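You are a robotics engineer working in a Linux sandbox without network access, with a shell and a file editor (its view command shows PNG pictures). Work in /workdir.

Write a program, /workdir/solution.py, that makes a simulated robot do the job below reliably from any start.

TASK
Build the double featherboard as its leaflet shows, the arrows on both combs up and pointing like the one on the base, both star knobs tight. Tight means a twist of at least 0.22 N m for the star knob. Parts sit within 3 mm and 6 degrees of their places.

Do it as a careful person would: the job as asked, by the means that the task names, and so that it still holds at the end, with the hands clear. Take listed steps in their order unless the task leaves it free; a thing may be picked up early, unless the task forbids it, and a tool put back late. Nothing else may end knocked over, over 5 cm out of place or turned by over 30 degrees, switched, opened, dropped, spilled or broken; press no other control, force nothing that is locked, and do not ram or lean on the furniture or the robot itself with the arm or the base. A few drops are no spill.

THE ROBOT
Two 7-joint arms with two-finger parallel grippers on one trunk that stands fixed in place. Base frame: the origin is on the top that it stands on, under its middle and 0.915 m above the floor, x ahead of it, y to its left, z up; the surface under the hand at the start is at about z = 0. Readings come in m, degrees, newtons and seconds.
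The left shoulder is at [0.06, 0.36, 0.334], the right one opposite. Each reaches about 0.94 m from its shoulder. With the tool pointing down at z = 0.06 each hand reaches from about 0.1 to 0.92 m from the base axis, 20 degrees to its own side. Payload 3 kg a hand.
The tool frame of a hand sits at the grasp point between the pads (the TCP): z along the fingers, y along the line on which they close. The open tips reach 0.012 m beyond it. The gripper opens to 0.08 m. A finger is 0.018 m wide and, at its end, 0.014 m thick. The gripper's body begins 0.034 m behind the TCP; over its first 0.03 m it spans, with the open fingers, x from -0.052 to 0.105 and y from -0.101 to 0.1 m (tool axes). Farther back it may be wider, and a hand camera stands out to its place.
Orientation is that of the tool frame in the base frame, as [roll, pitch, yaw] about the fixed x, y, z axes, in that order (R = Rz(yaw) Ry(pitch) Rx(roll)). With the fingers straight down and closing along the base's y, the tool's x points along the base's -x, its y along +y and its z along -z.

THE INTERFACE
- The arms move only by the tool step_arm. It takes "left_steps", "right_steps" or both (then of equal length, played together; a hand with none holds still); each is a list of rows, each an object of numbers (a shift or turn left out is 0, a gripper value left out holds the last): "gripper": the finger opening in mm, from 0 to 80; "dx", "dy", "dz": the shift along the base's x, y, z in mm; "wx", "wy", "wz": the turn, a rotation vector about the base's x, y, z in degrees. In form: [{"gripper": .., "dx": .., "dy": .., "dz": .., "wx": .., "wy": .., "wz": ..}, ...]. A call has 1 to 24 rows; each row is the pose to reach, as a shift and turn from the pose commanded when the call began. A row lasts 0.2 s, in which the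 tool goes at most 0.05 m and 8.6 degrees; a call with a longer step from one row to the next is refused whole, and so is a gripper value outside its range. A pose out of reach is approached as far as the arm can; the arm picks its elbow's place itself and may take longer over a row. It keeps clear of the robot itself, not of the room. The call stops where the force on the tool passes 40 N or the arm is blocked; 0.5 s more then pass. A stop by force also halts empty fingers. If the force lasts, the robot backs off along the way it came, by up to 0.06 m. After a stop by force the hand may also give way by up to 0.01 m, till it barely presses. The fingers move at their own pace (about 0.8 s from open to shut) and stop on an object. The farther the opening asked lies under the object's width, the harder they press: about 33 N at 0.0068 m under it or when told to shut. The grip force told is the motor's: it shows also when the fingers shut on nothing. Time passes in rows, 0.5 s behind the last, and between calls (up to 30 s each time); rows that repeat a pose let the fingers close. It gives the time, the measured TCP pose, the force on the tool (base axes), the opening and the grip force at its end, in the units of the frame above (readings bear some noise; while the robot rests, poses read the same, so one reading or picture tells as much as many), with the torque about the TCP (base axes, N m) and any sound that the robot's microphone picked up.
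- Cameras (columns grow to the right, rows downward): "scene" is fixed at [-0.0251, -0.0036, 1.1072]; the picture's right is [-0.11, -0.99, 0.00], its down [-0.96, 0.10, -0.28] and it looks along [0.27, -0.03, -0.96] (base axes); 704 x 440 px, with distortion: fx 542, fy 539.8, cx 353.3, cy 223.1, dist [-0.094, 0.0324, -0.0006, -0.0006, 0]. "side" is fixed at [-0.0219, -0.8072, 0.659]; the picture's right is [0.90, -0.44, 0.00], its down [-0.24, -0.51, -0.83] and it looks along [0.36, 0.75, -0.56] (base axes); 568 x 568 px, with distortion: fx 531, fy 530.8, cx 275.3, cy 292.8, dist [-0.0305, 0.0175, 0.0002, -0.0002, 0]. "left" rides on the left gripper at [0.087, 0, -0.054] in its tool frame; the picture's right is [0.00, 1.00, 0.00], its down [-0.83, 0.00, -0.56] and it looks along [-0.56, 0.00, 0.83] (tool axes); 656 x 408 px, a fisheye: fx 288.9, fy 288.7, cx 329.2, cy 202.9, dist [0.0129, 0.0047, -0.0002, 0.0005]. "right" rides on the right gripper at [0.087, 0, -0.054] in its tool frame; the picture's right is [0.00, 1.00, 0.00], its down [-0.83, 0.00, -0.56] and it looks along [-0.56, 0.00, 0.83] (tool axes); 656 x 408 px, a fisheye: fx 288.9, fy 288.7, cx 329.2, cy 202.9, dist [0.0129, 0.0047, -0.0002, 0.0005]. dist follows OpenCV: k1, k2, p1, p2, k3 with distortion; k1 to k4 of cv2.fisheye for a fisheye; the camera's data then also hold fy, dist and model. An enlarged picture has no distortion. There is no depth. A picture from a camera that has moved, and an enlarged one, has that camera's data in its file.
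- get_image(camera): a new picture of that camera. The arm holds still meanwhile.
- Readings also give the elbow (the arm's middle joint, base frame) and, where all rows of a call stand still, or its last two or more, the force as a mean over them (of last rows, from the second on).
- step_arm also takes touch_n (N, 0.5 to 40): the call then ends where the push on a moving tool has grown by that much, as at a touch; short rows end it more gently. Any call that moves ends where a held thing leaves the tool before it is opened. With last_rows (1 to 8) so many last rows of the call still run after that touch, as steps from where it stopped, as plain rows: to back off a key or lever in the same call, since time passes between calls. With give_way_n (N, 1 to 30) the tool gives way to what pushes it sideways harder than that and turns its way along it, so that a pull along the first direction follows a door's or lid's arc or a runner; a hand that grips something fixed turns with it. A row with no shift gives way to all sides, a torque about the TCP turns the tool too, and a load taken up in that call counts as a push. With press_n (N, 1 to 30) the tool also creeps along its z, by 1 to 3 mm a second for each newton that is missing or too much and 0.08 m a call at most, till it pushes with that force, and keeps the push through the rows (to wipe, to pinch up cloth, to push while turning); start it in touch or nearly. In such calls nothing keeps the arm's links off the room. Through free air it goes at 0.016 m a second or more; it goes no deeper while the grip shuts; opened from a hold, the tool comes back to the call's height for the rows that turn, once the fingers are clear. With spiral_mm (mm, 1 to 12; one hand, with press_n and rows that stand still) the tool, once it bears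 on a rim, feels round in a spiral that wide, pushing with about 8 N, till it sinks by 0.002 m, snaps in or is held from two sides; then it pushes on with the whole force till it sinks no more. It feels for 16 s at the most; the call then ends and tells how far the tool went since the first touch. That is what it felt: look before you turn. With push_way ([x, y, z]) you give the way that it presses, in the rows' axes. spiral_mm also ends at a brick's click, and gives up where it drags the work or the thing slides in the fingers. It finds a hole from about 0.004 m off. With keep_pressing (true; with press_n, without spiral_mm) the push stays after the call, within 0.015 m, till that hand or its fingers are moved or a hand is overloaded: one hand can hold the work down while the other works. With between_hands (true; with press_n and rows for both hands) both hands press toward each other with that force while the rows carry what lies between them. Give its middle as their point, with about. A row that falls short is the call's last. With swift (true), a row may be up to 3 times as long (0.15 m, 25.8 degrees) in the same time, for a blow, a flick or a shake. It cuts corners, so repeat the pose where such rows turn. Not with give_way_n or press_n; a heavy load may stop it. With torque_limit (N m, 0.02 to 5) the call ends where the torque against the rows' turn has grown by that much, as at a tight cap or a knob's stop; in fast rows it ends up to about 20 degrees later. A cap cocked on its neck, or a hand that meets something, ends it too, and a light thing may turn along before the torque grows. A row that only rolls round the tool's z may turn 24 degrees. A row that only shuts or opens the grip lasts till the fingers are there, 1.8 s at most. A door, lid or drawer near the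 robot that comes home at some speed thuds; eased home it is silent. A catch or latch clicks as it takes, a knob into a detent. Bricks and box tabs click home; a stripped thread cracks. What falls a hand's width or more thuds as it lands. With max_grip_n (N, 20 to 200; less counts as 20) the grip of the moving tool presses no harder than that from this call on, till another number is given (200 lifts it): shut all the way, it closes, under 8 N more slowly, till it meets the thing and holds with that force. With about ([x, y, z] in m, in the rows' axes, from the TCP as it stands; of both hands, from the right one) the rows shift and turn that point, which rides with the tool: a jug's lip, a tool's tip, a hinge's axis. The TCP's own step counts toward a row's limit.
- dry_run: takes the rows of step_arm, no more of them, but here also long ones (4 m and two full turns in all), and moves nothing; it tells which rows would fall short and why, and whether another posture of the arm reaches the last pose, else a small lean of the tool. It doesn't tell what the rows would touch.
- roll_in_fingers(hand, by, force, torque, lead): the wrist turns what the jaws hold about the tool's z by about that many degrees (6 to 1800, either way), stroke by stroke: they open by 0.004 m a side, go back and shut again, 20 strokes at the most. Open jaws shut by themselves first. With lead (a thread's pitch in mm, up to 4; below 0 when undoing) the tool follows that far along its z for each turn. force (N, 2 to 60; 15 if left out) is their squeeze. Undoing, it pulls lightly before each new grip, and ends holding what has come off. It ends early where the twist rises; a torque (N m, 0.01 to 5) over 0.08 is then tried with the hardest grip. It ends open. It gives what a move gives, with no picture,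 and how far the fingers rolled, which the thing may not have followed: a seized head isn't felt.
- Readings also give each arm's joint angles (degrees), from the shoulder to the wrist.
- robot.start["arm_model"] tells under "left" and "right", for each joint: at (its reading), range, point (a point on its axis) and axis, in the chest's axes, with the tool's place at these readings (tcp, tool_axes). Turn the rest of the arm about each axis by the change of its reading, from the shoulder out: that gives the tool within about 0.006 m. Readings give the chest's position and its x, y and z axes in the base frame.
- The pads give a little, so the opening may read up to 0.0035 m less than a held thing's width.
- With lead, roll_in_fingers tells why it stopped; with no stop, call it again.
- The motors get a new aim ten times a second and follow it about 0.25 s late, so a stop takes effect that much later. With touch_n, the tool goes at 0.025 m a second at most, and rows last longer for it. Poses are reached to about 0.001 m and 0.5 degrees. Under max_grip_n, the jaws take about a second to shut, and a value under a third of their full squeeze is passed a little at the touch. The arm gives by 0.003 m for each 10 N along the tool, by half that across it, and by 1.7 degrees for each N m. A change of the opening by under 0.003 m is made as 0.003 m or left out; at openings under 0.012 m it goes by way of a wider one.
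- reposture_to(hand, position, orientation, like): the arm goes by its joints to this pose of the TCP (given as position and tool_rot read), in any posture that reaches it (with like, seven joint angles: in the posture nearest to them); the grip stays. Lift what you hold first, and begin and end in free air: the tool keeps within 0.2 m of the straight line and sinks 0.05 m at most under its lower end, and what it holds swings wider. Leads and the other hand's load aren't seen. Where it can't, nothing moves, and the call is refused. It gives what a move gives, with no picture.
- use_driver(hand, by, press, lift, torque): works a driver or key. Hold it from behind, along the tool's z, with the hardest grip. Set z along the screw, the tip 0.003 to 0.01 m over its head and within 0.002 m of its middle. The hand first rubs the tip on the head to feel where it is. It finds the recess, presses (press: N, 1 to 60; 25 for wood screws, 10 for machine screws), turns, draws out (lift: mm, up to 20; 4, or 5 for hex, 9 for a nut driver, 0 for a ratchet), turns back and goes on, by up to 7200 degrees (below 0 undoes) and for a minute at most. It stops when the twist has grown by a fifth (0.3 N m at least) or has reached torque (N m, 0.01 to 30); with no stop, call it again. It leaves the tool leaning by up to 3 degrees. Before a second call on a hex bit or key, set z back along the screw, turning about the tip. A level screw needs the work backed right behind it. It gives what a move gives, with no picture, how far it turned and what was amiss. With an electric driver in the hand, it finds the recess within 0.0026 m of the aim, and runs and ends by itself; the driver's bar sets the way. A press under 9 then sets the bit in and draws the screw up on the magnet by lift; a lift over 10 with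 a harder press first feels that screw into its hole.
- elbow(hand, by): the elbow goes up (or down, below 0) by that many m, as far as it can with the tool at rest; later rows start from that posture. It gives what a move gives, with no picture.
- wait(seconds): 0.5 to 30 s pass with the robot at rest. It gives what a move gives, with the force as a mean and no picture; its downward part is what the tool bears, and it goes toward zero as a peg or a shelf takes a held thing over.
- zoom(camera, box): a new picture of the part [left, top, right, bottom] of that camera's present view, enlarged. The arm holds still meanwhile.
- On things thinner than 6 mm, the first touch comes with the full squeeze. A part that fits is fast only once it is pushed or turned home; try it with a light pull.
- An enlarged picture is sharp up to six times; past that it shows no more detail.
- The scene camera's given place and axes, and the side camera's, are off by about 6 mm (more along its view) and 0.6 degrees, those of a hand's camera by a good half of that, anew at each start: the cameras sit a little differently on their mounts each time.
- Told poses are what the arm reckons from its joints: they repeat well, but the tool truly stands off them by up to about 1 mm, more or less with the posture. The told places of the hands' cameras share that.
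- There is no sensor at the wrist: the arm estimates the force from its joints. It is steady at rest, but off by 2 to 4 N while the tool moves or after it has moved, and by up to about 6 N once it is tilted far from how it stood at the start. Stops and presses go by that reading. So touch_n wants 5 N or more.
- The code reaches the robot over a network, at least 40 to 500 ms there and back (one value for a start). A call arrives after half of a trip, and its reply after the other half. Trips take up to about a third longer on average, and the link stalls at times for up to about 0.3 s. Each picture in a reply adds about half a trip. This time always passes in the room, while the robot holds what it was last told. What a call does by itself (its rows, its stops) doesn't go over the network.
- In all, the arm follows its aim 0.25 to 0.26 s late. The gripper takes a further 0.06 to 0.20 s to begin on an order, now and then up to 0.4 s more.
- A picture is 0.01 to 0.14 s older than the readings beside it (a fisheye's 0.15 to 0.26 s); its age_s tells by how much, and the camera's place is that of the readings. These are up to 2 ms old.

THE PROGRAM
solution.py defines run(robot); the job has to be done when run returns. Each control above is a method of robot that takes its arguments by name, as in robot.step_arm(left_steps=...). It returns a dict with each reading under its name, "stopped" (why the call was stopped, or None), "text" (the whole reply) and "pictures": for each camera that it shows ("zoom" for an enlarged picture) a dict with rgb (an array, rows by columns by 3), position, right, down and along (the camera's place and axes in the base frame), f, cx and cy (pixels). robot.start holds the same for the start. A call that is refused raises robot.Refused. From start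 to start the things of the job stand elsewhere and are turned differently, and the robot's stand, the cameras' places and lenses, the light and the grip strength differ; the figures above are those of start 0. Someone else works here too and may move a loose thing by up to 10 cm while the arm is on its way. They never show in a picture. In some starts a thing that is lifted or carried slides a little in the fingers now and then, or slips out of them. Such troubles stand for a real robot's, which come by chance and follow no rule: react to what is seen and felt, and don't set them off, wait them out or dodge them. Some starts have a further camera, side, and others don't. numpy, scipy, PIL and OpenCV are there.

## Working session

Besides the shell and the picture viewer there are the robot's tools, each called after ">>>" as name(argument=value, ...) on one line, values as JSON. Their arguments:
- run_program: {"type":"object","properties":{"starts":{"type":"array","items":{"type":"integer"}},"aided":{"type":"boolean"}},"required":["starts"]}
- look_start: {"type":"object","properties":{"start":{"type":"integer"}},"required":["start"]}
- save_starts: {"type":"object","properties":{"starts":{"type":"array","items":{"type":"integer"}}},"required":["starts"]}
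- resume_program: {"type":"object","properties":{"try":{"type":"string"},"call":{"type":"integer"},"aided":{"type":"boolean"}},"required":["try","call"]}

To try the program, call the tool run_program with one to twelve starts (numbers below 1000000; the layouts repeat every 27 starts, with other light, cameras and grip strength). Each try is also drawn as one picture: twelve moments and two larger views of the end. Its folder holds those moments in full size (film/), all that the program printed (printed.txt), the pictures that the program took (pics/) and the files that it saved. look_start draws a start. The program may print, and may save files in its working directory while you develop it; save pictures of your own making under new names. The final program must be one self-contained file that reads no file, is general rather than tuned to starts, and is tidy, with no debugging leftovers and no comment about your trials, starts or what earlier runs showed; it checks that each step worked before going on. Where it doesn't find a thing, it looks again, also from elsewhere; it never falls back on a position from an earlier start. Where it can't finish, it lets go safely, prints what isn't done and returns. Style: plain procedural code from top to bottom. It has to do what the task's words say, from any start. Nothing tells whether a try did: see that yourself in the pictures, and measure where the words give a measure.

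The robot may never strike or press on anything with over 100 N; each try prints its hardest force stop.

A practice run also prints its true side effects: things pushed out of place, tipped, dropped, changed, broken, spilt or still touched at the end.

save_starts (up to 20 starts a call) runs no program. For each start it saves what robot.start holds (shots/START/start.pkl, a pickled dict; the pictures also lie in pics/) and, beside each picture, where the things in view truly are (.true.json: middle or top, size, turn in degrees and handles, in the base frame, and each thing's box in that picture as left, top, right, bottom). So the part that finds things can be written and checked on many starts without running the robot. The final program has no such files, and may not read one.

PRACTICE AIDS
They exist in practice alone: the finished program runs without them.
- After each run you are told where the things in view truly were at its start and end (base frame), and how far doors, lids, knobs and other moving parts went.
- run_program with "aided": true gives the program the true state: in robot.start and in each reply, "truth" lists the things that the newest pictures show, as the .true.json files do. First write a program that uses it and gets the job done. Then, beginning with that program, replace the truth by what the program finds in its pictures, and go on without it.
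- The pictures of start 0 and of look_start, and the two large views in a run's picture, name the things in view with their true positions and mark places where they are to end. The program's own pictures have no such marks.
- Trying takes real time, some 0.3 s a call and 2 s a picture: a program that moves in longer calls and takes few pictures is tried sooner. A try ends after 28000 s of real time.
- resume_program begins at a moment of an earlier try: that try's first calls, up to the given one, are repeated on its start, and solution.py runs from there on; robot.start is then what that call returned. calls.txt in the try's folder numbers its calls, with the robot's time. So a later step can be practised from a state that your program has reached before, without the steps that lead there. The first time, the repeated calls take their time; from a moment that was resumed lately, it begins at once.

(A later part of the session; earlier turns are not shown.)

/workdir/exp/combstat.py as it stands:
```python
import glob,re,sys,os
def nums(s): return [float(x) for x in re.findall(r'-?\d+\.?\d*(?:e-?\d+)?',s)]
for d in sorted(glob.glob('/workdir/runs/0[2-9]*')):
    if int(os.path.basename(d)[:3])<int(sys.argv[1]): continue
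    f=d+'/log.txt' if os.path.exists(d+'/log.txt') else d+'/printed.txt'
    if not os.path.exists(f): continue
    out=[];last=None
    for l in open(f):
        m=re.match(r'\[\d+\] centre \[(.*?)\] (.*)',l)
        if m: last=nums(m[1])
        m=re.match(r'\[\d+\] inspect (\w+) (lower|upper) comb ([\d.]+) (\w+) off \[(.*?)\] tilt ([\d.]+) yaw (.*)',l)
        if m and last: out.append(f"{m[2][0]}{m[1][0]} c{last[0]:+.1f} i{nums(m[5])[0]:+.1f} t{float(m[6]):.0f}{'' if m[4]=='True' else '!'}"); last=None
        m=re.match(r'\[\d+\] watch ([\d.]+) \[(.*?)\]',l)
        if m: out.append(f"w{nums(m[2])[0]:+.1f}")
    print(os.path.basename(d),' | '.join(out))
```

>>> run_program(starts=[146,147,148,149,150,151,152,153,154,156,157,158])

```text
start 146: the program ran to its end; ended at 892 s after 511 calls; force stops 0; side effects: none; picture: runs/039_start146/film.png
truly, at the start (base frame, m): maple featherboard comb middle [0.235, 0.234, 0.027], turned -90.0 degrees; aluminium spacer middle [0.274, -0.406, 0.011], turned -179.0 degrees; brass washer middle [0.22, -0.235, 0.021], turned 180.0 degrees; maple featherboard comb middle [0.365, 0.234, 0.027], turned -90.0 degrees; aluminium spacer middle [0.379, -0.243, 0.022], turned -41.0 degrees; brass washer middle [0.31, -0.235, 0.021], turned 180.0 degrees; star knob middle [0.403, -0.083, 0.024], turned 144.0 degrees; star knob middle [0.219, -0.319, 0.024], turned -1.0 degrees; featherboard leaflet middle [0.587, 0.238, 0.133], turned -89.0 degrees; ear defenders middle [0.53, -0.516, 0.041], turned -90.0 degrees; trivet leaflet middle [0.581, -0.2, 0.133], turned -90.0 degrees; fixings box latch middle [0.414, -0.691, 0.141], turned to 0.0 degrees (shut 0.0, open 100.0); blue kit board middle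 [0.31, 0.0, 0.01], turned -90.0 degrees; steel bench weight middle [0.27, -0.641, 0.101], turned -90.0 degrees; hinge middle [0.48, -0.745, 0.093], turned -90.0 degrees; dowel box lid middle [0.27, -0.641, 0.068], turned -96.0 degrees
truly, at the end (base frame, m): maple featherboard comb middle [0.275, -0.001, 0.035], turned -91.0 degrees; aluminium spacer middle [0.259, -0.046, 0.052], turned 104.0 degrees; brass washer middle [0.26, 0.044, 0.077], turned 164.0 degrees; maple featherboard comb middle [0.275, -0.002, 0.069], turned -92.0 degrees; aluminium spacer middle [0.26, 0.045, 0.052], turned -55.0 degrees; brass washer middle [0.259, -0.045, 0.077], turned -102.0 degrees; star knob middle [0.261, 0.045, 0.09], turned -36.0 degrees; star knob middle [0.26, -0.045, 0.09], turned 101.0 degrees; ear defenders middle [0.53, -0.516, 0.041], turned -90.0 degrees; fixings box latch middle [0.414, -0.691, 0.141], turned to 0.0 degrees (shut 0.0, open 100.0); featherboard leaflet middle [0.587, 0.238, 0.133], turned -89.0 degrees; steel bench weight middle [0.27, -0.641, 0.101], turned -90.0 degrees; trivet leaflet middle [0.581, -0.2, 0.133], turned -90.0 degrees; dowel box lid middle [0.27, -0.641, 0.068], turned -96.0 degrees; hinge middle [0.48, -0.745, 0.093], turned -90.0 degrees; dowel box middle [0.27, -0.641, 0.03], turned -96.0 degrees
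truly, parts that move: fixings box latch turns from 0 (shut) to 100 (open) degrees: 0 at the start, 0 to 0 on the way, 0 at the end
The featherboard is built and both knobs are tight.

start 147: the program ran to its end; ended at 849 s after 497 calls; force stops 0; side effects: none; picture: runs/039_start147/film.png
truly, at the start (base frame, m): maple featherboard comb middle [0.285, 0.334, 0.027], turned -90.0 degrees; aluminium spacer middle [0.306, -0.054, 0.022], turned 155.0 degrees; brass washer middle [0.27, -0.135, 0.021], turned 180.0 degrees; maple featherboard comb middle [0.415, 0.334, 0.027], turned -90.0 degrees; aluminium spacer middle [0.215, 0.165, 0.022], turned -5.0 degrees; brass washer middle [0.36, -0.135, 0.021], turned 180.0 degrees; star knob middle [0.394, -0.003, 0.024], turned 92.0 degrees; star knob middle [0.298, -0.294, 0.012], turned -100.0 degrees; trivet leaflet middle [0.631, -0.1, 0.133], turned -90.0 degrees; featherboard leaflet middle [0.634, 0.34, 0.133], turned -90.0 degrees; blue kit board middle [0.36, 0.1, 0.01], turned -90.0 degrees
truly, at the end (base frame, m): maple featherboard comb middle [0.326, 0.099, 0.035], turned -92.0 degrees; aluminium spacer middle [0.313, 0.145, 0.052], turned 44.0 degrees; brass washer middle [0.313, 0.145, 0.077], turned 149.0 degrees; maple featherboard comb middle [0.325, 0.099, 0.069], turned -93.0 degrees; aluminium spacer middle [0.31, 0.055, 0.052], turned -19.0 degrees; brass washer middle [0.31, 0.056, 0.077], turned -156.0 degrees; star knob middle [0.313, 0.145, 0.09], turned -94.0 degrees; star knob middle [0.31, 0.055, 0.09], turned -128.0 degrees; fixings box latch middle [0.464, -0.591, 0.141], turned to 0.0 degrees (shut 0.0, open 100.0); steel bench weight middle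 [0.32, -0.541, 0.101], turned -90.0 degrees; dowel box lid middle [0.32, -0.541, 0.068], turned -96.0 degrees; ear defenders middle [0.58, -0.416, 0.041], turned -90.0 degrees; featherboard leaflet middle [0.634, 0.34, 0.133], turned -90.0 degrees; dowel box middle [0.32, -0.541, 0.03], turned -96.0 degrees; fixings box lid middle [0.53, -0.741, 0.15], turned -90.0 degrees; clear fixings box middle [0.524, -0.74, 0.111], turned -90.0 degrees
truly, parts that move: fixings box latch turns from 0 (shut) to 100 (open) degrees: 0 at the start, 0 to 0 on the way, 0 at the end
At the second spacer: a spacer slipped out of the right hand
The featherboard is built and both knobs are tight.

start 148: the program ran to its end; ended at 907 s after 545 calls; force stops 0; side effects: none; picture: runs/039_start148/film.png
truly, at the start (base frame, m): maple featherboard comb middle [0.235, 0.184, 0.027], turned -90.0 degrees; aluminium spacer middle [0.382, 0.007, 0.022], turned 180.0 degrees; brass washer middle [0.22, -0.285, 0.021], turned 180.0 degrees; maple featherboard comb middle [0.365, 0.184, 0.027], turned -90.0 degrees; aluminium spacer middle [0.417, -0.213, 0.022], turned -131.0 degrees; brass washer middle [0.31, -0.285, 0.021], turned 180.0 degrees; star knob middle [0.223, -0.197, 0.024], turned -121.0 degrees; star knob middle [0.173, -0.443, 0.012], turned -128.0 degrees; fixings box latch middle [0.414, -0.741, 0.141], turned to 0.0 degrees (shut 0.0, open 100.0); ear defenders middle [0.53, -0.566, 0.041], turned -90.0 degrees; trivet leaflet middle [0.581, -0.25, 0.133], turned -90.0 degrees; steel bench weight middle [0.27, -0.691, 0.101], turned -90.0 degrees; featherboard leaflet middle [0.588, 0.218, 0.133], turned -89.0 degrees; blue kit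 board middle [0.31, -0.05, 0.01], turned -90.0 degrees; dowel box lid middle [0.27, -0.691, 0.068], turned -96.0 degrees; featherboard base middle [0.237, -0.05, 0.051], turned -90.0 degrees
truly, at the end (base frame, m): maple featherboard comb middle [0.274, -0.051, 0.035], turned -91.0 degrees; aluminium spacer middle [0.259, -0.094, 0.052], turned 164.0 degrees; brass washer middle [0.259, -0.094, 0.077], turned 75.0 degrees; maple featherboard comb middle [0.275, -0.051, 0.069], turned -92.0 degrees; aluminium spacer middle [0.26, -0.004, 0.052], turned -77.0 degrees; brass washer middle [0.26, -0.005, 0.077], turned -155.0 degrees; star knob middle [0.259, -0.094, 0.09], turned -92.0 degrees; star knob middle [0.26, -0.004, 0.09], turned -84.0 degrees; featherboard leaflet middle [0.588, 0.218, 0.133], turned -89.0 degrees; trivet leaflet middle [0.581, -0.25, 0.133], turned -90.0 degrees; ear defenders middle [0.53, -0.566, 0.041], turned -90.0 degrees; fixings box latch middle [0.414, -0.741, 0.141], turned to 0.0 degrees (shut 0.0, open 100.0); steel bench weight middle [0.27, -0.691, 0.101], turned -90.0 degrees; dowel box lid middle [0.27, -0.691, 0.068], turned -96.0 degrees
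truly, parts that move: fixings box latch turns from 0 (shut) to 100 (open) degrees: 0 at the start, 0 to 0 on the way, 0 at the end
At the first spacer: the right hand got no proper hold of a spacer
At the first washer: the left hand got no proper hold of a washer
The featherboard is built and both knobs are tight.

start 149: the program ran to its end; ended at 860 s after 505 calls; force stops 0; side effects: none; picture: runs/039_start149/film.png
truly, at the start (base frame, m): maple featherboard comb middle [0.285, 0.284, 0.027], turned -90.0 degrees; aluminium spacer middle [0.36, 0.001, 0.022], turned -44.0 degrees; brass washer middle [0.27, -0.185, 0.021], turned -180.0 degrees; maple featherboard comb middle [0.415, 0.284, 0.027], turned -90.0 degrees; aluminium spacer middle [0.403, 0.172, 0.022], turned -148.0 degrees; brass washer middle [0.36, -0.185, 0.021], turned -180.0 degrees; star knob middle [0.191, -0.131, 0.012], turned -88.0 degrees; star knob middle [0.23, -0.307, 0.024], turned 118.0 degrees; trivet leaflet middle [0.631, -0.15, 0.133], turned -90.0 degrees; featherboard leaflet middle [0.631, 0.29, 0.133], turned -90.0 degrees; ear defenders middle [0.58, -0.466, 0.041], turned -90.0 degrees; blue kit board middle [0.36, 0.05, 0.01], turned -90.0 degrees
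truly, at the end (base frame, m): maple featherboard comb middle [0.323, 0.047, 0.035], turned -91.0 degrees; aluminium spacer middle [0.309, 0.094, 0.052], turned -106.0 degrees; brass washer middle [0.309, 0.094, 0.077], turned -164.0 degrees; maple featherboard comb middle [0.322, 0.047, 0.069], turned -91.0 degrees; aluminium spacer middle [0.308, 0.003, 0.052], turned -88.0 degrees; brass washer middle [0.308, 0.004, 0.077], turned -151.0 degrees; star knob middle [0.308, 0.004, 0.09], turned -141.0 degrees; star knob middle [0.309, 0.094, 0.09], turned -126.0 degrees; fixings box latch middle [0.464, -0.641, 0.141], turned to 0.0 degrees (shut 0.0, open 100.0); steel bench weight middle [0.32, -0.591, 0.101], turned -90.0 degrees; ear defenders middle [0.58, -0.466, 0.041], turned -90.0 degrees; dowel box lid middle [0.32, -0.591, 0.068], turned -96.0 degrees; featherboard leaflet middle [0.631, 0.29, 0.133], turned -90.0 degrees; dowel box middle [0.32, -0.591, 0.03], turned -96.0 degrees; hinge middle [0.53, -0.695, 0.093], turned -90.0 degrees; fixings box lid middle [0.53, -0.791, 0.15], turned -90.0 degrees
truly, parts that move: fixings box latch turns from 0 (shut) to 100 (open) degrees: 0 at the start, 0 to 0 on the way, 0 at the end
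The featherboard is built and both knobs are tight.

start 150: the program ran to its end; ended at 1006 s after 482 calls; force stops 0; side effects: none; picture: runs/039_start150/film.png
truly, at the start (base frame, m): maple featherboard comb middle [0.285, 0.334, 0.027], turned -90.0 degrees; aluminium spacer middle [0.394, -0.271, 0.022], turned -165.0 degrees; brass washer middle [0.27, -0.135, 0.021], turned 180.0 degrees; maple featherboard comb middle [0.415, 0.334, 0.027], turned -90.0 degrees; aluminium spacer middle [0.193, -0.214, 0.01], turned -56.0 degrees; brass washer middle [0.36, -0.135, 0.021], turned 180.0 degrees; star knob middle [0.414, -0.006, 0.024], turned -28.0 degrees; star knob middle [0.431, -0.095, 0.024], turned -166.0 degrees; trivet leaflet middle [0.631, -0.1, 0.133], turned -90.0 degrees; featherboard leaflet middle [0.635, 0.341, 0.133], turned -91.0 degrees; ear defenders middle [0.58, -0.416, 0.041], turned -90.0 degrees; blue kit board middle [0.36, 0.1, 0.01], turned -90.0 degrees; featherboard base middle [0.287, 0.1, 0.051], turned -90.0 degrees; fixings box latch middle [0.464, -0.591, 0.141], turned to 0.0 degrees (shut 0.0, open 100.0); steel bench weight middle [0.32, -0.541, 0.101], turned -90.0 degrees
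truly, at the end (base frame, m): maple featherboard comb middle [0.324, 0.102, 0.035], turned -90.0 degrees; aluminium spacer middle [0.31, 0.147, 0.052], turned 105.0 degrees; brass washer middle [0.31, 0.147, 0.077], turned -154.0 degrees; maple featherboard comb middle [0.325, 0.1, 0.069], turned -92.0 degrees; aluminium spacer middle [0.31, 0.057, 0.052], turned 124.0 degrees; brass washer middle [0.31, 0.058, 0.077], turned 3.0 degrees; star knob middle [0.31, 0.147, 0.09], turned 143.0 degrees; star knob middle [0.31, 0.057, 0.09], turned 17.0 degrees; fixings box latch middle [0.464, -0.591, 0.141], turned to 0.0 degrees (shut 0.0, open 100.0); steel bench weight middle [0.32, -0.541, 0.101], turned -90.0 degrees; dowel box lid middle [0.32, -0.541, 0.068], turned -96.0 degrees; ear defenders middle [0.58, -0.416, 0.041], turned -90.0 degrees; featherboard leaflet middle [0.635, 0.341, 0.133], turned -91.0 degrees; hinge middle [0.53, -0.645, 0.093], turned -90.0 degrees; dowel box middle [0.32, -0.541, 0.03], turned -96.0 degrees; fixings box lid middle [0.53, -0.741, 0.15], turned -90.0 degrees
truly, parts that move: fixings box latch turns from 0 (shut) to 100 (open) degrees: 0 at the start, 0 to 0 on the way, 0 at the end
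At the second knob: the right hand got no proper hold of a knob
The featherboard is built and both knobs are tight.

start 151: the program ran to its end; ended at 942 s after 565 calls; force stops 0; side effects: none; picture: runs/039_start151/film.png
truly, at the start (base frame, m): maple featherboard comb middle [0.285, 0.334, 0.027], turned -90.0 degrees; aluminium spacer middle [0.393, -0.301, 0.011], turned 180.0 degrees; brass washer middle [0.27, -0.135, 0.021], turned 180.0 degrees; maple featherboard comb middle [0.415, 0.334, 0.027], turned -90.0 degrees; aluminium spacer middle [0.322, -0.063, 0.022], turned -60.0 degrees; brass washer middle [0.36, -0.135, 0.021], turned 180.0 degrees; star knob middle [0.437, -0.224, 0.024], turned -79.0 degrees; star knob middle [0.271, -0.292, 0.012], turned -106.0 degrees; featherboard leaflet middle [0.637, 0.387, 0.133], turned -91.0 degrees; trivet leaflet middle [0.631, -0.1, 0.133], turned -90.0 degrees; ear defenders middle [0.58, -0.416, 0.041], turned -90.0 degrees; blue kit board middle [0.36, 0.1, 0.01], turned -90.0 degrees; fixings box latch middle [0.464, -0.591, 0.141], turned to 0.0 degrees (shut 0.0, open 100.0); featherboard base middle [0.287, 0.1, 0.051], turned -90.0 degrees; hinge middle [0.53, -0.645, 0.093], turned -90.0 degrees; steel bench weight middle [0.32, -0.541, 0.101], turned -90.0 degrees
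truly, at the end (base frame, m): maple featherboard comb middle [0.327, 0.099, 0.035], turned -93.0 degrees; aluminium spacer middle [0.311, 0.055, 0.052], turned 41.0 degrees; brass washer middle [0.316, 0.144, 0.077], turned -179.0 degrees; maple featherboard comb middle [0.329, 0.097, 0.069], turned -96.0 degrees; aluminium spacer middle [0.316, 0.145, 0.052], turned -155.0 degrees; brass washer middle [0.311, 0.056, 0.077], turned 174.0 degrees; star knob middle [0.316, 0.145, 0.09], turned 86.0 degrees; star knob middle [0.311, 0.055, 0.09], turned -132.0 degrees; fixings box latch middle [0.464, -0.591, 0.141], turned to 0.0 degrees (shut 0.0, open 100.0); steel bench weight middle [0.32, -0.541, 0.101], turned -90.0 degrees; dowel box lid middle [0.32, -0.541, 0.068], turned -96.0 degrees; ear defenders middle [0.58, -0.416, 0.041], turned -90.0 degrees; featherboard leaflet middle [0.637, 0.387, 0.133], turned -91.0 degrees; dowel box middle [0.32, -0.541, 0.03], turned -96.0 degrees; fixings box lid middle [0.53, -0.741, 0.15], turned -90.0 degrees; clear fixings box middle [0.524, -0.74, 0.111], turned -90.0 degrees
truly, parts that move: fixings box latch turns from 0 (shut) to 100 (open) degrees: 0 at the start, 0 to 0 on the way, 0 at the end
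At the lower comb: a comb slipped out of the right hand
The featherboard is built and both knobs are tight.

start 152: the program ran to its end; ended at 1111 s after 581 calls; force stops 0; side effects: none; picture: runs/039_start152/film.png
truly, at the start (base frame, m): maple featherboard comb middle [0.285, 0.284, 0.027], turned -90.0 degrees; aluminium spacer middle [0.421, -0.354, 0.011], turned 1.0 degrees; brass washer middle [0.27, -0.185, 0.021], turned -180.0 degrees; maple featherboard comb middle [0.415, 0.284, 0.027], turned -90.0 degrees; aluminium spacer middle [0.322, -0.246, 0.022], turned -171.0 degrees; brass washer middle [0.36, -0.185, 0.021], turned -180.0 degrees; star knob middle [0.19, -0.138, 0.015], turned 109.0 degrees; star knob middle [0.388, -0.039, 0.024], turned 142.0 degrees; featherboard leaflet middle [0.631, 0.29, 0.133], turned -90.0 degrees; trivet leaflet middle [0.631, -0.15, 0.133], turned -90.0 degrees; ear defenders middle [0.58, -0.466, 0.041], turned -90.0 degrees; fixings box latch middle [0.464, -0.641, 0.141], turned to 0.0 degrees (shut 0.0, open 100.0); blue kit board middle [0.36, 0.05, 0.01], turned -90.0 degrees; steel bench weight middle [0.32, -0.591, 0.101], turned -90.0 degrees; dowel box lid middle [0.32, -0.591, 0.068], turned -96.0 degrees
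truly, at the end (base frame, m): maple featherboard comb middle [0.325, 0.049, 0.035], turned -90.0 degrees; aluminium spacer middle [0.31, 0.004, 0.052], turned 134.0 degrees; brass washer middle [0.31, 0.094, 0.077], turned 159.0 degrees; maple featherboard comb middle [0.326, 0.049, 0.069], turned -92.0 degrees; aluminium spacer middle [0.31, 0.095, 0.052], turned -67.0 degrees; brass washer middle [0.309, 0.005, 0.077], turned 51.0 degrees; star knob middle [0.31, 0.095, 0.09], turned 112.0 degrees; star knob middle [0.31, 0.005, 0.09], turned -51.0 degrees; fixings box latch middle [0.464, -0.641, 0.141], turned to 0.0 degrees (shut 0.0, open 100.0); steel bench weight middle [0.32, -0.591, 0.101], turned -90.0 degrees; ear defenders middle [0.58, -0.466, 0.041], turned -90.0 degrees; dowel box lid middle [0.32, -0.591, 0.068], turned -96.0 degrees; featherboard leaflet middle [0.631, 0.29, 0.133], turned -90.0 degrees; dowel box middle [0.32, -0.591, 0.03], turned -96.0 degrees; fixings box lid middle [0.53, -0.791, 0.15], turned -90.0 degrees; trivet leaflet middle [0.631, -0.15, 0.133], turned -90.0 degrees
truly, parts that move: fixings box latch turns from 0 (shut) to 100 (open) degrees: 0 at the start, 0 to 0 on the way, 0 at the end
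The featherboard is built and both knobs are tight.

start 153: the program ran to its end; ended at 850 s after 498 calls; force stops 0; side effects: none; picture: runs/039_start153/film.png
truly, at the start (base frame, m): maple featherboard comb middle [0.235, 0.234, 0.027], turned -90.0 degrees; aluminium spacer middle [0.373, 0.059, 0.022], turned 21.0 degrees; brass washer middle [0.22, -0.235, 0.021], turned 180.0 degrees; maple featherboard comb middle [0.365, 0.234, 0.027], turned -90.0 degrees; aluminium spacer middle [0.262, 0.111, 0.022], turned 3.0 degrees; brass washer middle [0.31, -0.235, 0.021], turned 180.0 degrees; star knob middle [0.374, -0.128, 0.024], turned 174.0 degrees; star knob middle [0.329, -0.002, 0.024], turned -112.0 degrees; trivet leaflet middle [0.581, -0.2, 0.133], turned -90.0 degrees; featherboard leaflet middle [0.581, 0.24, 0.133], turned -90.0 degrees; ear defenders middle [0.53, -0.516, 0.041], turned -90.0 degrees; blue kit board middle [0.31, 0.0, 0.01], turned -90.0 degrees
truly, at the end (base frame, m): maple featherboard comb middle [0.275, -0.001, 0.035], turned -89.0 degrees; aluminium spacer middle [0.26, -0.045, 0.052], turned 67.0 degrees; brass washer middle [0.259, 0.045, 0.077], turned -119.0 degrees; maple featherboard comb middle [0.276, -0.001, 0.069], turned -89.0 degrees; aluminium spacer middle [0.259, 0.045, 0.052], turned 107.0 degrees; brass washer middle [0.26, -0.045, 0.077], turned -40.0 degrees; star knob middle [0.259, 0.045, 0.09], turned -95.0 degrees; star knob middle [0.26, -0.045, 0.09], turned 41.0 degrees; ear defenders middle [0.53, -0.516, 0.041], turned -90.0 degrees; fixings box latch middle [0.414, -0.691, 0.141], turned to 0.0 degrees (shut 0.0, open 100.0); featherboard leaflet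 middle [0.581, 0.24, 0.133], turned -90.0 degrees; steel bench weight middle [0.27, -0.641, 0.101], turned -90.0 degrees; trivet leaflet middle [0.581, -0.2, 0.133], turned -90.0 degrees; dowel box lid middle [0.27, -0.641, 0.068], turned -96.0 degrees; hinge middle [0.48, -0.745, 0.093], turned -90.0 degrees; dowel box middle [0.27, -0.641, 0.03], turned -96.0 degrees
truly, parts that move: fixings box latch turns from 0 (shut) to 100 (open) degrees: 0 at the start, 0 to 0 on the way, 0 at the end
The featherboard is built and both knobs are tight.

start 154: the program ran to its end; ended at 1034 s after 628 calls; force stops 0; side effects: none; picture: runs/039_start154/film.png
truly, at the start (base frame, m): maple featherboard comb middle [0.235, 0.284, 0.027], turned -90.0 degrees; aluminium spacer middle [0.357, -0.195, 0.022], turned 77.0 degrees; brass washer middle [0.22, -0.185, 0.021], turned 180.0 degrees; maple featherboard comb middle [0.365, 0.284, 0.027], turned -90.0 degrees; aluminium spacer middle [0.416, -0.082, 0.022], turned -57.0 degrees; brass washer middle [0.31, -0.185, 0.021], turned 180.0 degrees; star knob middle [0.398, -0.271, 0.024], turned 112.0 degrees; star knob middle [0.214, -0.078, 0.024], turned 26.0 degrees; trivet leaflet middle [0.581, -0.15, 0.133], turned -90.0 degrees; featherboard leaflet middle [0.588, 0.291, 0.133], turned -91.0 degrees; ear defenders middle [0.53, -0.466, 0.041], turned -90.0 degrees; blue kit board middle [0.31, 0.05, 0.01], turned -90.0 degrees; fixings box latch middle [0.414, -0.641, 0.141], turned to 0.0 degrees (shut 0.0, open 100.0); featherboard base middle [0.237, 0.05, 0.051], turned -90.0 degrees; steel bench weight middle [0.27, -0.591, 0.101], turned -90.0 degrees; dowel box lid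 middle [0.27, -0.591, 0.068], turned -96.0 degrees
truly, at the end (base frame, m): maple featherboard comb middle [0.273, 0.05, 0.035], turned -90.0 degrees; aluminium spacer middle [0.259, 0.097, 0.052], turned 63.0 degrees; brass washer middle [0.259, 0.097, 0.077], turned 9.0 degrees; maple featherboard comb middle [0.274, 0.051, 0.069], turned -92.0 degrees; aluminium spacer middle [0.258, 0.007, 0.052], turned 2.0 degrees; brass washer middle [0.258, 0.007, 0.077], turned 22.0 degrees; star knob middle [0.259, 0.097, 0.09], turned -90.0 degrees; star knob middle [0.258, 0.007, 0.09], turned 135.0 degrees; fixings box latch middle [0.414, -0.641, 0.141], turned to 0.0 degrees (shut 0.0, open 100.0); ear defenders middle [0.53, -0.466, 0.041], turned -90.0 degrees; featherboard leaflet middle [0.588, 0.291, 0.133], turned -91.0 degrees; steel bench weight middle [0.27, -0.591, 0.101], turned -90.0 degrees; dowel box lid middle [0.27, -0.591, 0.068], turned -96.0 degrees; hinge middle [0.48, -0.695, 0.093], turned -90.0 degrees; dowel box middle [0.27, -0.591, 0.03], turned -96.0 degrees; trivet leaflet middle [0.581, -0.15, 0.133], turned -90.0 degrees
truly, parts that move: fixings box latch turns from 0 (shut) to 100 (open) degrees: 0 at the start, 0 to 0 on the way, 0 at the end
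At the first washer: reposture_to was refused: it found no way there; nothing moved
At the first washer: the right hand got no proper hold of a washer
At the second washer: the washer cannot be fitted as it sits in the hand
The featherboard is built and both knobs are tight.

start 156: the program ran to its end; ended at 859 s after 491 calls; force stops 0; side effects: none; picture: runs/039_start156/film.png
truly, at the start (base frame, m): maple featherboard comb middle [0.235, 0.334, 0.027], turned -90.0 degrees; aluminium spacer middle [0.16, -0.032, 0.022], turned -111.0 degrees; brass washer middle [0.22, -0.135, 0.021], turned 180.0 degrees; maple featherboard comb middle [0.365, 0.334, 0.027], turned -90.0 degrees; aluminium spacer middle [0.243, -0.217, 0.022], turned -166.0 degrees; brass washer middle [0.31, -0.135, 0.021], turned 180.0 degrees; star knob middle [0.375, -0.11, 0.024], turned 17.0 degrees; star knob middle [0.418, -0.013, 0.024], turned -64.0 degrees; featherboard leaflet middle [0.583, 0.346, 0.133], turned -88.0 degrees; trivet leaflet middle [0.581, -0.1, 0.133], turned -90.0 degrees; ear defenders middle [0.53, -0.416, 0.041], turned -90.0 degrees; blue kit board middle [0.31, 0.1, 0.01], turned -90.0 degrees
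truly, at the end (base frame, m): maple featherboard comb middle [0.275, 0.1, 0.035], turned -91.0 degrees; aluminium spacer middle [0.261, 0.056, 0.052], turned 99.0 degrees; brass washer middle [0.261, 0.146, 0.077], turned -33.0 degrees; maple featherboard comb middle [0.275, 0.1, 0.069], turned -91.0 degrees; aluminium spacer middle [0.262, 0.146, 0.052], turned -77.0 degrees; brass washer middle [0.26, 0.056, 0.077], turned -167.0 degrees; star knob middle [0.261, 0.056, 0.09], turned -162.0 degrees; star knob middle [0.262, 0.146, 0.09], turned 150.0 degrees; fixings box latch middle [0.414, -0.591, 0.141], turned to 0.0 degrees (shut 0.0, open 100.0); steel bench weight middle [0.27, -0.541, 0.101], turned -90.0 degrees; featherboard leaflet middle [0.583, 0.346, 0.133], turned -88.0 degrees; ear defenders middle [0.53, -0.416, 0.041], turned -90.0 degrees; dowel box lid middle [0.27, -0.541, 0.068], turned -96.0 degrees; hinge middle [0.48, -0.645, 0.093], turned -90.0 degrees; fixings box lid middle [0.48, -0.741, 0.15], turned -90.0 degrees; dowel box middle [0.27, -0.541, 0.03], turned -96.0 degrees
truly, parts that move: fixings box latch turns from 0 (shut) to 100 (open) degrees: 0 at the start, 0 to 0 on the way, 0 at the end
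The featherboard is built and both knobs are tight.

start 157: the program ran to its end; ended at 1104 s after 635 calls; force stops 0; side effects: none; picture: runs/039_start157/film.png
truly, at the start (base frame, m): maple featherboard comb middle [0.285, 0.234, 0.027], turned -90.0 degrees; aluminium spacer middle [0.186, -0.357, 0.011], turned 93.0 degrees; brass washer middle [0.27, -0.235, 0.021], turned -180.0 degrees; maple featherboard comb middle [0.415, 0.234, 0.027], turned -90.0 degrees; aluminium spacer middle [0.416, -0.249, 0.022], turned 90.0 degrees; brass washer middle [0.36, -0.235, 0.021], turned -180.0 degrees; star knob middle [0.192, -0.162, 0.012], turned -27.0 degrees; star knob middle [0.288, -0.403, 0.018], turned -1.0 degrees; featherboard leaflet middle [0.633, 0.237, 0.133], turned -89.0 degrees; trivet leaflet middle [0.631, -0.2, 0.133], turned -90.0 degrees; ear defenders middle [0.58, -0.516, 0.041], turned -90.0 degrees; steel bench weight middle [0.32, -0.641, 0.101], turned -90.0 degrees; fixings box latch middle [0.464, -0.691, 0.141], turned to 0.0 degrees (shut 0.0, open 100.0); blue kit board middle [0.36, 0.0, 0.01], turned -90.0 degrees; dowel box lid middle [0.32, -0.641, 0.068], turned -96.0 degrees; featherboard base middle [0.287, 0.0, 0.051], turned -90.0 degrees
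truly, at the end (base frame, m): maple featherboard comb middle [0.324, -0.001, 0.035], turned -90.0 degrees; aluminium spacer middle [0.309, -0.046, 0.052], turned -75.0 degrees; brass washer middle [0.308, 0.044, 0.077], turned 176.0 degrees; maple featherboard comb middle [0.325, -0.001, 0.069], turned -91.0 degrees; aluminium spacer middle [0.308, 0.045, 0.052], turned 90.0 degrees; brass washer middle [0.309, -0.045, 0.077], turned -137.0 degrees; star knob middle [0.309, -0.045, 0.09], turned -74.0 degrees; star knob middle [0.309, 0.045, 0.09], turned -123.0 degrees; fixings box latch middle [0.464, -0.691, 0.141], turned to 0.0 degrees (shut 0.0, open 100.0); steel bench weight middle [0.32, -0.641, 0.101], turned -90.0 degrees; ear defenders middle [0.58, -0.516, 0.041], turned -90.0 degrees; dowel box lid middle [0.32, -0.641, 0.068], turned -96.0 degrees; featherboard leaflet middle [0.633, 0.237, 0.133], turned -89.0 degrees; trivet leaflet middle [0.631, -0.2, 0.133], turned -90.0 degrees; dowel box middle [0.32, -0.641, 0.03], turned -96.0 degrees
truly, parts that move: fixings box latch turns from 0 (shut) to 100 (open) degrees: 0 at the start, 0 to 0 on the way, 0 at the end
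At the lower comb: a comb slipped out of the right hand
At the lower comb: a comb slipped out of the right hand
The featherboard is built and both knobs are tight.

start 158: the program ran to its end; ended at 835 s after 508 calls; force stops 0; side effects: none; picture: runs/039_start158/film.png
truly, at the start (base frame, m): maple featherboard comb middle [0.285, 0.234, 0.027], turned -90.0 degrees; aluminium spacer middle [0.183, -0.298, 0.011], turned 89.0 degrees; brass washer middle [0.27, -0.235, 0.021], turned 180.0 degrees; maple featherboard comb middle [0.415, 0.234, 0.027], turned -90.0 degrees; aluminium spacer middle [0.389, -0.393, 0.01], turned 55.0 degrees; brass washer middle [0.36, -0.235, 0.021], turned 180.0 degrees; star knob middle [0.335, -0.302, 0.024], turned 71.0 degrees; star knob middle [0.44, -0.033, 0.024], turned 104.0 degrees; fixings box latch middle [0.464, -0.691, 0.141], turned to 0.0 degrees (shut 0.0, open 100.0); featherboard leaflet middle [0.63, 0.249, 0.133], turned -90.0 degrees; steel bench weight middle [0.32, -0.641, 0.101], turned -90.0 degrees; trivet leaflet middle [0.631, -0.2, 0.133], turned -90.0 degrees; dowel box lid middle [0.32, -0.641, 0.068], turned -96.0 degrees; blue kit board middle [0.36, 0.0, 0.01], turned -90.0 degrees; ear defenders middle [0.58, -0.516, 0.041], turned -90.0 degrees; featherboard base middle [0.287, 0.0, 0.051], turned -90.0 degrees
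truly, at the end (base frame, m): maple featherboard comb middle [0.325, -0.002, 0.035], turned -90.0 degrees; aluminium spacer middle [0.31, -0.045, 0.052], turned 74.0 degrees; brass washer middle [0.31, 0.045, 0.077], turned -157.0 degrees; maple featherboard comb middle [0.326, -0.002, 0.069], turned -92.0 degrees; aluminium spacer middle [0.31, 0.045, 0.052], turned 145.0 degrees; brass washer middle [0.31, -0.045, 0.077], turned 16.0 degrees; star knob middle [0.31, -0.045, 0.09], turned 39.0 degrees; star knob middle [0.311, 0.045, 0.09], turned 112.0 degrees; fixings box latch middle [0.464, -0.691, 0.141], turned to 0.0 degrees (shut 0.0, open 100.0); steel bench weight middle [0.32, -0.641, 0.101], turned -90.0 degrees; ear defenders middle [0.58, -0.516, 0.041], turned -90.0 degrees; dowel box lid middle [0.32, -0.641, 0.068], turned -96.0 degrees; featherboard leaflet middle [0.63, 0.249, 0.133], turned -90.0 degrees; trivet leaflet middle [0.631, -0.2, 0.133], turned -90.0 degrees; dowel box middle [0.32, -0.641, 0.03], turned -96.0 degrees
truly, parts that move: fixings box latch turns from 0 (shut) to 100 (open) degrees: 0 at the start, 0 to 0 on the way, 0 at the end
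The featherboard is built and both knobs are tight.
```

```bash
cd /workdir; python3 exp/combstat.py 39; cat src/g_find.py
```

```text
039_start146 lr c+0.3 i+0.4 t10 | ur c-0.8 i+0.2 t15 | w+0.5 | w+0.5 | w+0.4
039_start147 lr c+0.1 i-0.1 t12 | ur c-1.3 i-0.2 t17 | w-0.7 | w-0.8 | w-1.0
039_start148 lr c-0.1 i+0.1 t11 | ur c-1.1 i-0.4 t17 | w+0.9 | w+0.9 | w+1.0
039_start149 lr c-0.5 i-0.3 t13 | ur c-1.0 i+0.0 t16 | w-1.2 | w-1.2 | w-1.4
039_start150 lr c-0.3 i-0.7 t0 | ur c-0.7 i+0.3 t15 | w+0.6 | w+0.5 | w+0.4
039_start151 lr c-0.1 i+0.0 t11 | ur c-1.1 i+0.0 t16 | w+1.0 | w+0.9 | w+0.8
039_start152 lr c+0.2 i+0.1 t11 | ur c-0.3 i+0.5 t14 | w+1.1 | w+1.0 | w+1.0
039_start153 lr c+0.2 i+0.3 t10 | ur c-0.6 i-1.0 t18 | w+1.3 | w+1.6 | w+1.7
039_start154 lr c+0.3 i+0.2 t10 | ur c-0.9 i+0.4 t15 | w+1.3 | w+1.3 | w+1.3
039_start156 lr c-0.4 i-0.4 t0 | ur c-1.2 i-0.4 t17 | w-1.0 | w-1.0 | w-1.0
039_start157 lr c+0.3 i+0.4 t10 | ur c-0.5 i+0.3 t14 | w+1.0 | w+1.2 | w+1.0
039_start158 lr c-0.3 i-0.3 t12 | ur c-0.9 i-0.1 t17 | w+0.9 | w+0.9 | w+0.7

# ---------------------------------------------------------------- finding things

LARGE, SMALL, RINGS = ("comb", "base"), ("washer", "knob", "spacer"), ("washer", "spacer")
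COUNT = {"base": 1, "comb": 2, "spacer": 2, "washer": 2, "knob": 2}
FAIR = {"base": 0.2, "comb": 0.4, "spacer": 0.33, "washer": 0.4, "knob": 0.27}


def add_thing(kind, T, merit):
    now.things.append(Record(kind=kind, T=T, merit=merit))
    return now.things[-1]


def forget(thing):
    now.things = [kept for kept in now.things if kept is not thing]


def doubts(kind, T):
    """How often a part that was taken to lie there could not be picked up."""
    return sum(apart(middle_of(kind, T), spot) < 0.012 for spot in now.misses)


def lying(kind):
    """The things of a kind that lie on the bench, the surest first."""
    things = [thing for thing in now.things if thing.kind == kind]
    return sorted(things, key=lambda thing: doubts(kind, thing.T) - thing.merit - 0.3 * thing.T[2, 2])


def missing(kind):
    parts = [*now.things, *now.fitted.values(), *filter(None, now.held.values())]
    return COUNT[kind] - sum(part.kind == kind for part in parts)


def find_board(pictures):
    """The kit board's pose: the rectangle of its size that covers most blue and least wood."""
    grain = 0.004
    xs, ys = np.arange(-0.1, 0.8, grain), np.arange(-0.8, 0.8, grain)
    grid = np.stack(np.broadcast_arrays(xs[:, None], ys[None], BOARD_TOP), -1)
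    votes = np.zeros(grid.shape[:2], np.float32)
    for picture in pictures:
        uv = pixels(picture, grid)
        colour = sample(cv2.GaussianBlur(picture["rgb"].astype(np.float32), (0, 0), 1), uv) + 4
        shown = in_picture(picture, uv) & (colour.sum(-1) > 70)
        if shown.sum() > 500:
            blueness = np.log(colour[..., 2] / colour[..., 0])
            wood, bluest = np.percentile(blueness[shown], [35, 97])
            blueness = (blueness - wood) / max(bluest - wood, 0.4)
            votes += shown * (1.0 * (blueness > 0.65) - 0.3 * (blueness < 0.2))
    options = []
    for yaw in range(-20, 21, 2):
        stencil = np.zeros((221, 221), np.float32)
        corners = (rectangle(-1, 1, -1, 1) * BOARD_SIZE[:2] / 2 / grain) @ turn(UP, yaw)[:2, :2].T + 110
        cv2.fillConvexPoly(stencil, corners[:, ::-1].round().astype(np.int32), 1)
        _, best, _, (column, row) = cv2.minMaxLoc(cv2.filter2D(votes, -1, stencil, borderType=cv2.BORDER_CONSTANT))
        options.append((best, pose([xs[row], ys[column], 0], turn(UP, yaw))))
    best, T = best_of(options)
    return T if best > 0.25 * BOARD_SIZE[:2].prod() / grain ** 2 else None


def measure_board(overview):
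    """Fits the kit board's outline to the rim of the blue in a view. Returns the board's colour there."""
    colour = np.median(overview.image[silhouette(overview, "board", now.board, -0.02) & overview.valid], 0) + 4
    red, _, blue = np.moveaxis(np.log((overview.image + 4) / colour), -1, 0)
    is_blue = cv2.GaussianBlur(100 * (blue - red > -0.22).astype(np.float32), (0, 0), 1)
    rim = Record(**dict(vars(overview), image=np.dstack([is_blue] * 3), noise=1.0))
    now.board = refine(rim, "board", now.board, [20, 20, 0.1, 0.05, 0.05, 2], searches=(16, 12, 8, 6, 4, 3, 2))
    return colour


def lying_ways(kind):
    """The ways in which a part may lie, as axes: the common ones, and all with those propped on an edge.

    The table gives the tilt, the step in which it is turned round, and the spin about its own axis.
    """
    common, propped = {
        "base": ([(0, 4, 0)], []),
        "comb": ([(0, 4, 0), (180, 4, 0)], [(tilt, 4, 0) for tilt in (-90, -20, 20, 160, 200)]),
        "spacer": ([(0, 360, 0), (90, 15, 0)], [(30, 30, 0), (60, 30, 0)]),
        "washer": ([(0, 360, 0)], [(25, 45, 0)]),
        "knob": ([(tilt, 360, spin) for tilt in (0, 180) for spin in (0, 15, 30, 45)]
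                 + [(47, 15, 0), (52, 15, 30), (90, 15, 30)],
                 [(tilt, 30, spin) for tilt in (25, 70, 115, 155) for spin in (0, 30)])}[kind]
    return [[turn(UP, yaw) @ turn([0, 1, 0], tilt) @ turn(UP, spin)
             for tilt, step, spin in ways for yaw in range(0, 360, step)] for ways in (common, common + propped)]


WAYS = {kind: lying_ways(kind) for kind in LARGE + SMALL}


def lay(kind, axes, spot=(0, 0, 0)):
    """The pose of a part that lies with these axes over a spot, its lowest point at the height of that."""
    form = SHAPES[kind]
    middle = axes @ form.middle
    return pose(spot - np.r_[middle[:2], (form.edges[:, :3] @ axes[2]).min()], axes)


def surfaces(spot, way, reach, things):
    """What is met on coming down that way through a spot or within reach of it, as frames with z off the surface."""
    points = spot + np.c_[np.vstack([[0, 0], circle(reach, 8)]), np.zeros(9)]
    heights, frames = np.full(len(points), -9.0), [None] * len(points)
    for T, half in bearers(things):
        k = np.abs(T[2, :3]).argmax()
        normal = T[:3, k] * np.sign(T[2, k])
        face = T[:3, 3] + half[k] * normal
        hits = points + ((face - points) @ normal)[:, None] * way / (way @ normal)
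        for i in np.flatnonzero((distance_to_blocks(hits, [(T, half)]) < 0.001) & (hits[:, 2] > heights)):
            heights[i], frames[i] = hits[i, 2], pose(hits[0], swing(UP, normal))
    return list({round(frame[2, 3], 3): frame for frame in frames if frame is not None}.values())


def silhouette(view, kind, T, grow):
    """The pixels that a part covers, with a margin of that many metres."""
    points, mask = SHAPES[kind].edges[:, :3], np.zeros(view.valid.shape, np.uint8)
    uv = np.clip(view_pixels(view, apply(T, points)), -9999, 9999).round().astype(np.int32)
    studs = [np.hypot(points[:, 0], points[:, 1] - y) < 0.005 for y in (-STUD_Y, STUD_Y)]
    for piece in [points[:, 2] < PLATE + 0.001, *studs] if kind == "base" else [slice(None)]:
        outline = cv2.convexHull(uv[piece])
        cv2.fillConvexPoly(mask, outline, 1)
        cv2.polylines(mask, [outline], True, int(grow > 0), max(1, int(2 * abs(grow) / view.grain)))
    return mask > 0


def blank_out(view, things):
    """Takes these things, the room and the robot out of what is searched in a view."""
    across = np.linspace(0, 2 * view.half, 80)
    points = on_plane(view, np.stack(np.meshgrid(across, across), -1).reshape(-1, 2), BOARD_TOP * UP)
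    columns = [block(SHOULDER[hand] * [1, 1, 0.5], [0.13, 0.13, 0.36]) for hand in HANDS]
    hidden = behind_blocks(points, view.T[:3, 3], room_blocks() + columns + view.picture["hiders"], 0.002)
    view.free &= ~cv2.resize(hidden.reshape(80, 80).astype(np.uint8), view.valid.shape).astype(bool)
    for thing in things:
        view.free &= ~silhouette(view, thing.kind, thing.T, 0.003)
    view.soft = view.soft * view.free[..., None]


def shows_arrow(view, T, others):
    """Whether the base's white arrow stands out from its plate just where it should, as far as it is in sight."""
    rim, inward = apply(T, BASE_ARROW[:, :3]), 0.0014 * np.cross(UP, BASE_ARROW[:, 3:6]) @ T[:3, :3].T
    shown = in_view(view, view_pixels(view, rim)) & uncovered(view, rim, "base", T, others + riders("base", T))
    inside, outside = sample(view.image, view_pixels(view, np.array([rim + inward, rim - inward])))[:, shown, 0]
    return shown.sum() > 8 and np.mean(inside > 1.3 * outside) > 0.6


def has_its_colour(view, kind, T, others):
    """The base has its arrow. Beside the board, a washer is yellow, a knob dark grey, a spacer light with shades."""
    if kind == "base":
        return shows_arrow(view, T, others)
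    inside = silhouette(view, kind, T, -0.002) & view.valid
    if kind == "comb" or not inside.any():
        return inside.any()
    red, green, blue = np.log((view.image[inside] + 4) / now.board_colour[view.picture["camera"]]).T
    is_yellow, is_green = np.median(red - blue) > 0.9, np.median(green - (red + blue) / 2) > 0.06
    dark, middling, light = np.percentile(green, [3, 50, 97])
    return {"washer": is_yellow, "knob": not is_yellow and not is_green and middling < 0.15,
            "spacer": not is_yellow and light > 0.15 and light - dark > 0.22}[kind]


def is_at_rest(kind, T, others):
    """Whether a part at that pose touches what is under it, without reaching into it."""
    points = apply(T, SHAPES[kind].edges[::3, :3])
    return kind in LARGE or abs(distance_to_blocks(points, bearers(others)).min()) < 0.0045


def busy_spots(view):
    """Pixels round which edges run in all directions, as on a small thing; the busiest first."""
    width, strength = 0.01 / view.grain, np.linalg.norm(view.soft, axis=-1)
    busy = (cv2.GaussianBlur(strength ** 2, (0, 0), width)
            - np.linalg.norm(cv2.GaussianBlur(view.soft * strength[..., None], (0, 0), width), axis=-1))
    rows, columns = np.nonzero((busy == ndimage.maximum_filter(busy, int(3 * width))) & (busy > 0.02) & view.free)
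    return np.c_[columns, rows][np.argsort(-busy[rows, columns])]


def best_fit(view, kind, guesses, within, slack, others, count, by_colour, unmoved=()):
    """Slides the guesses over the view; fits the best few and the unmoved ones. Returns the best support and pose."""
    matches = best_first(slide_match(view, kind, T, within, others) for T in guesses)
    matches = list(itertools.islice((T for _, T in matches if is_at_rest(kind, T, others)), count)) or guesses[:1]
    fits = [refine(view, kind, T, slack, others=others) for T in [*matches, *unmoved]]
    likely = [is_at_rest(kind, T, others) and (not by_colour or has_its_colour(view, kind, T, others)) for T in fits]
    return best_of((support(view, kind, T, others) * is_likely, T) for T, is_likely in zip(fits, likely))


def identify(view, kind, uv, within, others, ways, earlier=()):
    """The best support and pose for a small part near that pixel that lies in one of these ways, or as earlier."""
    spot, guesses = on_plane(view, uv, 0.02 * UP), list(earlier)
    for ground, axes in itertools.product(surfaces(spot, unit(view.T[:3, 3] - spot), 0.018, others), ways):
        T = ground @ lay(kind, axes)
        guesses.append(shifted(T, on_plane(view, uv, middle_of(kind, T), ground[:3, 2]) - middle_of(kind, T)))
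    return best_fit(view, kind, guesses, within, [8, 8, 1.5, 6, 6, 12], others, 4, by_colour=not earlier)


def is_taken(spot):
    """Whether a small part that is known, or a stud, fills that spot."""
    studs = [apply(base.T, [0, y, 0]) for base in lying("base") for y in (-STUD_Y, STUD_Y)]
    return (any(apart(spot[:2], stud[:2]) < 0.012 for stud in studs)
            or any(apart(spot, middle_of(thing.kind, thing.T)) < 0.012 for thing in known() if thing.kind in SMALL))


def find_small(view, centre, reach, thorough, on_top=False):
    """Notes the small parts in a view that are not yet known: those beside the large parts, or also on top of them."""
    blank_out(view, [thing for thing in known() if thing.kind in SMALL or not on_top])
    kinds = [kind for kind in SMALL if not on_top or missing(kind) > 0]
    for uv in busy_spots(view):
        if np.abs(on_plane(view, uv, centre) - centre)[:2].max() > reach or not view.free[uv[1], uv[0]]:
            continue
        near = view.image[max(uv[1] - 40, 0):uv[1] + 40, max(uv[0] - 40, 0):uv[0] + 40, 1]
        has_dark = np.percentile(near, 8) < now.board_colour[view.picture["camera"]][1]
        fits = [(*identify(view, kind, uv, 0.025, known(), WAYS[kind][thorough]), kind)
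                for kind in kinds if kind != "knob" or has_dark]
        merit, T, kind = max(fits, key=lambda fit: fit[0] - FAIR[fit[2]], default=(0, None, "knob"))
        if T is not None and merit > FAIR[kind] + 0.12 * min(doubts(kind, T), 2) and not is_taken(middle_of(kind, T)):
            share_in_sight = visible_edges(view, kind, T, known())[3]
            blank_out(view, [add_thing(kind, T, merit * share_in_sight)])
    for kind in kinds:
        while missing(kind) < 0:
            forget(lying(kind)[-1])


def fit_large(view, kind, T, others, within=0.015):
    """The best support and pose for a comb or the base that lies about as at T."""
    heights, yaws, slack = (0, -0.008, 0.008), (0, -3, 3), [8, 8, 8, 10, 10, 5]
    if kind == "base":
        T = pose(np.r_[T[:2, 3], BOARD_TOP], upright(T[:3, :3]))
        heights, yaws, slack = (0,), (0, -1.5, 1.5, -3, 3, -5, 5), [8, 8, 0.7, 0.2, 0.2, 5]
    for within in (within, 0.006):
        start = middle_of(kind, T)
        spins = [pose(start) @ pose(axes=turn(UP, yaw)) @ pose(-start) @ T for yaw in yaws]
        guesses = [shifted(spun, dz * UP) for spun in spins for dz in heights]
        merit, T = best_fit(view, kind, guesses, within, slack, others, 2, by_colour=True, unmoved=[T])
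        if apart(middle_of(kind, T), start) < 0.0015:
            break
    return merit, T


def confirm_large(camera, kind, T):
    """Notes a comb or the base if an enlarged picture shows it about at T. Tells whether it does."""
    merit, T = fit_large(view_of(camera, middle_of(kind, T), 0.125), kind, T, known())
    if merit > FAIR[kind]:
        add_thing(kind, T, merit)
    return merit > FAIR[kind]


def find_large(overview, kind, guesses, within):
    """Notes the combs or the base, as far as they are missing, by sliding these guesses over a view."""
    top_comb = [part for part in now.fitted.values() if kind == "base" and part.kind == "comb"][-1:]
    for _ in range(missing(kind) + 1):
        if missing(kind) <= 0:
            break
        blank_out(overview, known())
        match, T = best_of(slide_match(overview, kind, T, within, landmarks=top_comb) for T in guesses)
        if match < 0.22:
            break
        if not confirm_large(overview.picture["camera"], kind, T):
            blank_out(overview, [Record(kind=kind, T=T)])


def find_comb_on_base(hand, B):
    """Notes a comb that has come down on the base, which stands about at B. It may lean on it at any angle."""
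    view = view_of(hand, apply(B, [0, 0, 0.03]), 0.15)
    overview = make_view(view.picture, apply(B, [0, 0, 0.03]), 0.24, 0.0015, level=True)
    base = Record(kind="base", T=B)
    for thing in [base] + riders("base", B):
        for uv in visible_edges(overview, thing.kind, thing.T, riders("base", B) * (thing is base))[1]:
            cv2.circle(overview.soft, uv.round().astype(int).tolist(), 1, 0, -1)
    matches = []
    for tilt, z in itertools.product(range(0, 360, 18), (0.003, 0.025)):
        guesses = [B @ lay("comb", turn(UP, yaw + half) @ turn([0, 1, 0], tilt), (0, 0, z))
                   for yaw in range(-12, 13, 4) for half in (0, 180)]
        matches.append(best_of(slide_match(overview, "comb", T, 0.09) for T in guesses))
    others = [thing for thing in known() if thing.kind != "base" and thing.T[2, 3] < 0.03]
    fits = [fit_large(view, "comb", T, others) for _, T in best_first(matches)[:6]]
    taken = [thing.T[:3, 3] for thing in known() + riders("base", B)]
    merit, T = best_of([(0, None)] + [fit for fit in fits if all(apart(fit[1][:3, 3], spot) > 0.01 for spot in taken)])
    dbg('comb on base', [(round(m, 2), (1000 * middle_of('comb', F)).round().astype(int).tolist(), round(angle(F[:3, 2], UP))) for m, F in fits])  #DBG
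    if merit > FAIR["comb"]:
        add_thing("comb", T, merit)


def scan(hand, centre, reach, thorough=False):
    """Looks afresh at what lies within reach of centre, from where the hand's camera is."""
    overview = make_view(photo(hand), centre, reach + 0.1, reach / 110, level=True)
    if hand not in now.board_colour:
        now.board_colour[hand] = measure_board(overview)
    earlier = [one for one in now.things if np.abs(middle_of(one.kind, one.T) - centre)[:2].max() < reach - 0.02]
    for thing in earlier:
        forget(thing)
    for thing in earlier:
        if thing.kind in LARGE:
            confirm_large(hand, thing.kind, thing.T)
    for kind, z in (("comb", BOARD_TOP + 0.004), ("base", BOARD_TOP)):
        find_large(overview, kind, [lay(kind, axes, (*centre[:2], z)) for axes in WAYS[kind][thorough]], reach)
    for dx, dy in rectangle(-0.5, 0.5, -0.5, 0.5) * reach:
        tile = centre + [dx, dy, 0]
        picture = close_up(hand, tile, reach / 2 + 0.035)
        find_small(make_view(picture, tile, reach / 2 + 0.04, 0.0005, level=True), tile, reach / 2 + 0.005, thorough)
    dbg('scan', hand, centre, [(t.kind, (1000 * middle_of(t.kind, t.T)).round().astype(int).tolist(), round(angle(t.T[:3, 2], UP)), round(float(t.merit), 2)) for t in now.things])  #DBG


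def overlook(hands, target, distance, yaw=0, slant=0):
    """Brings the camera of one of these hands to that distance above the target. Returns the hand."""
    sight = turn([0, 1, 0], -19) @ UP
    options, blocks = [], obstacles()
    for extra in (0, 35, -35, 70, -70, 110, -110, 180):
        for hand, lean in itertools.product(hands, (0, 14, -14)):
            axes = tool_axes(yaw + extra, slant + lean - 19)
            T = pose(target - axes @ (now.seat[hand][:3, 3] + distance * sight), axes)
            has_room = tool_clearance([T], hand_balls(WIDEST), blocks)[0] > 0.03
            found = has_room and best_posture(hand, [T], blocks, joints(hand))
            if found:
                options.append((found[0] + 6 * abs(lean) + abs(extra), hand, found[1]))
        if options and min(option[0] for option in options) < 150 + abs(extra):
            break
    if not options:
        raise Trouble(f"no camera can be brought above {target.round(2)}")
    _, hand, posture = cheapest_first(options)[0]
    park(other(hand), np.linspace(joints(hand), posture, 12))
    follow_way(hand, posture)
    set_grip(hand, WIDEST)
    return hand
```

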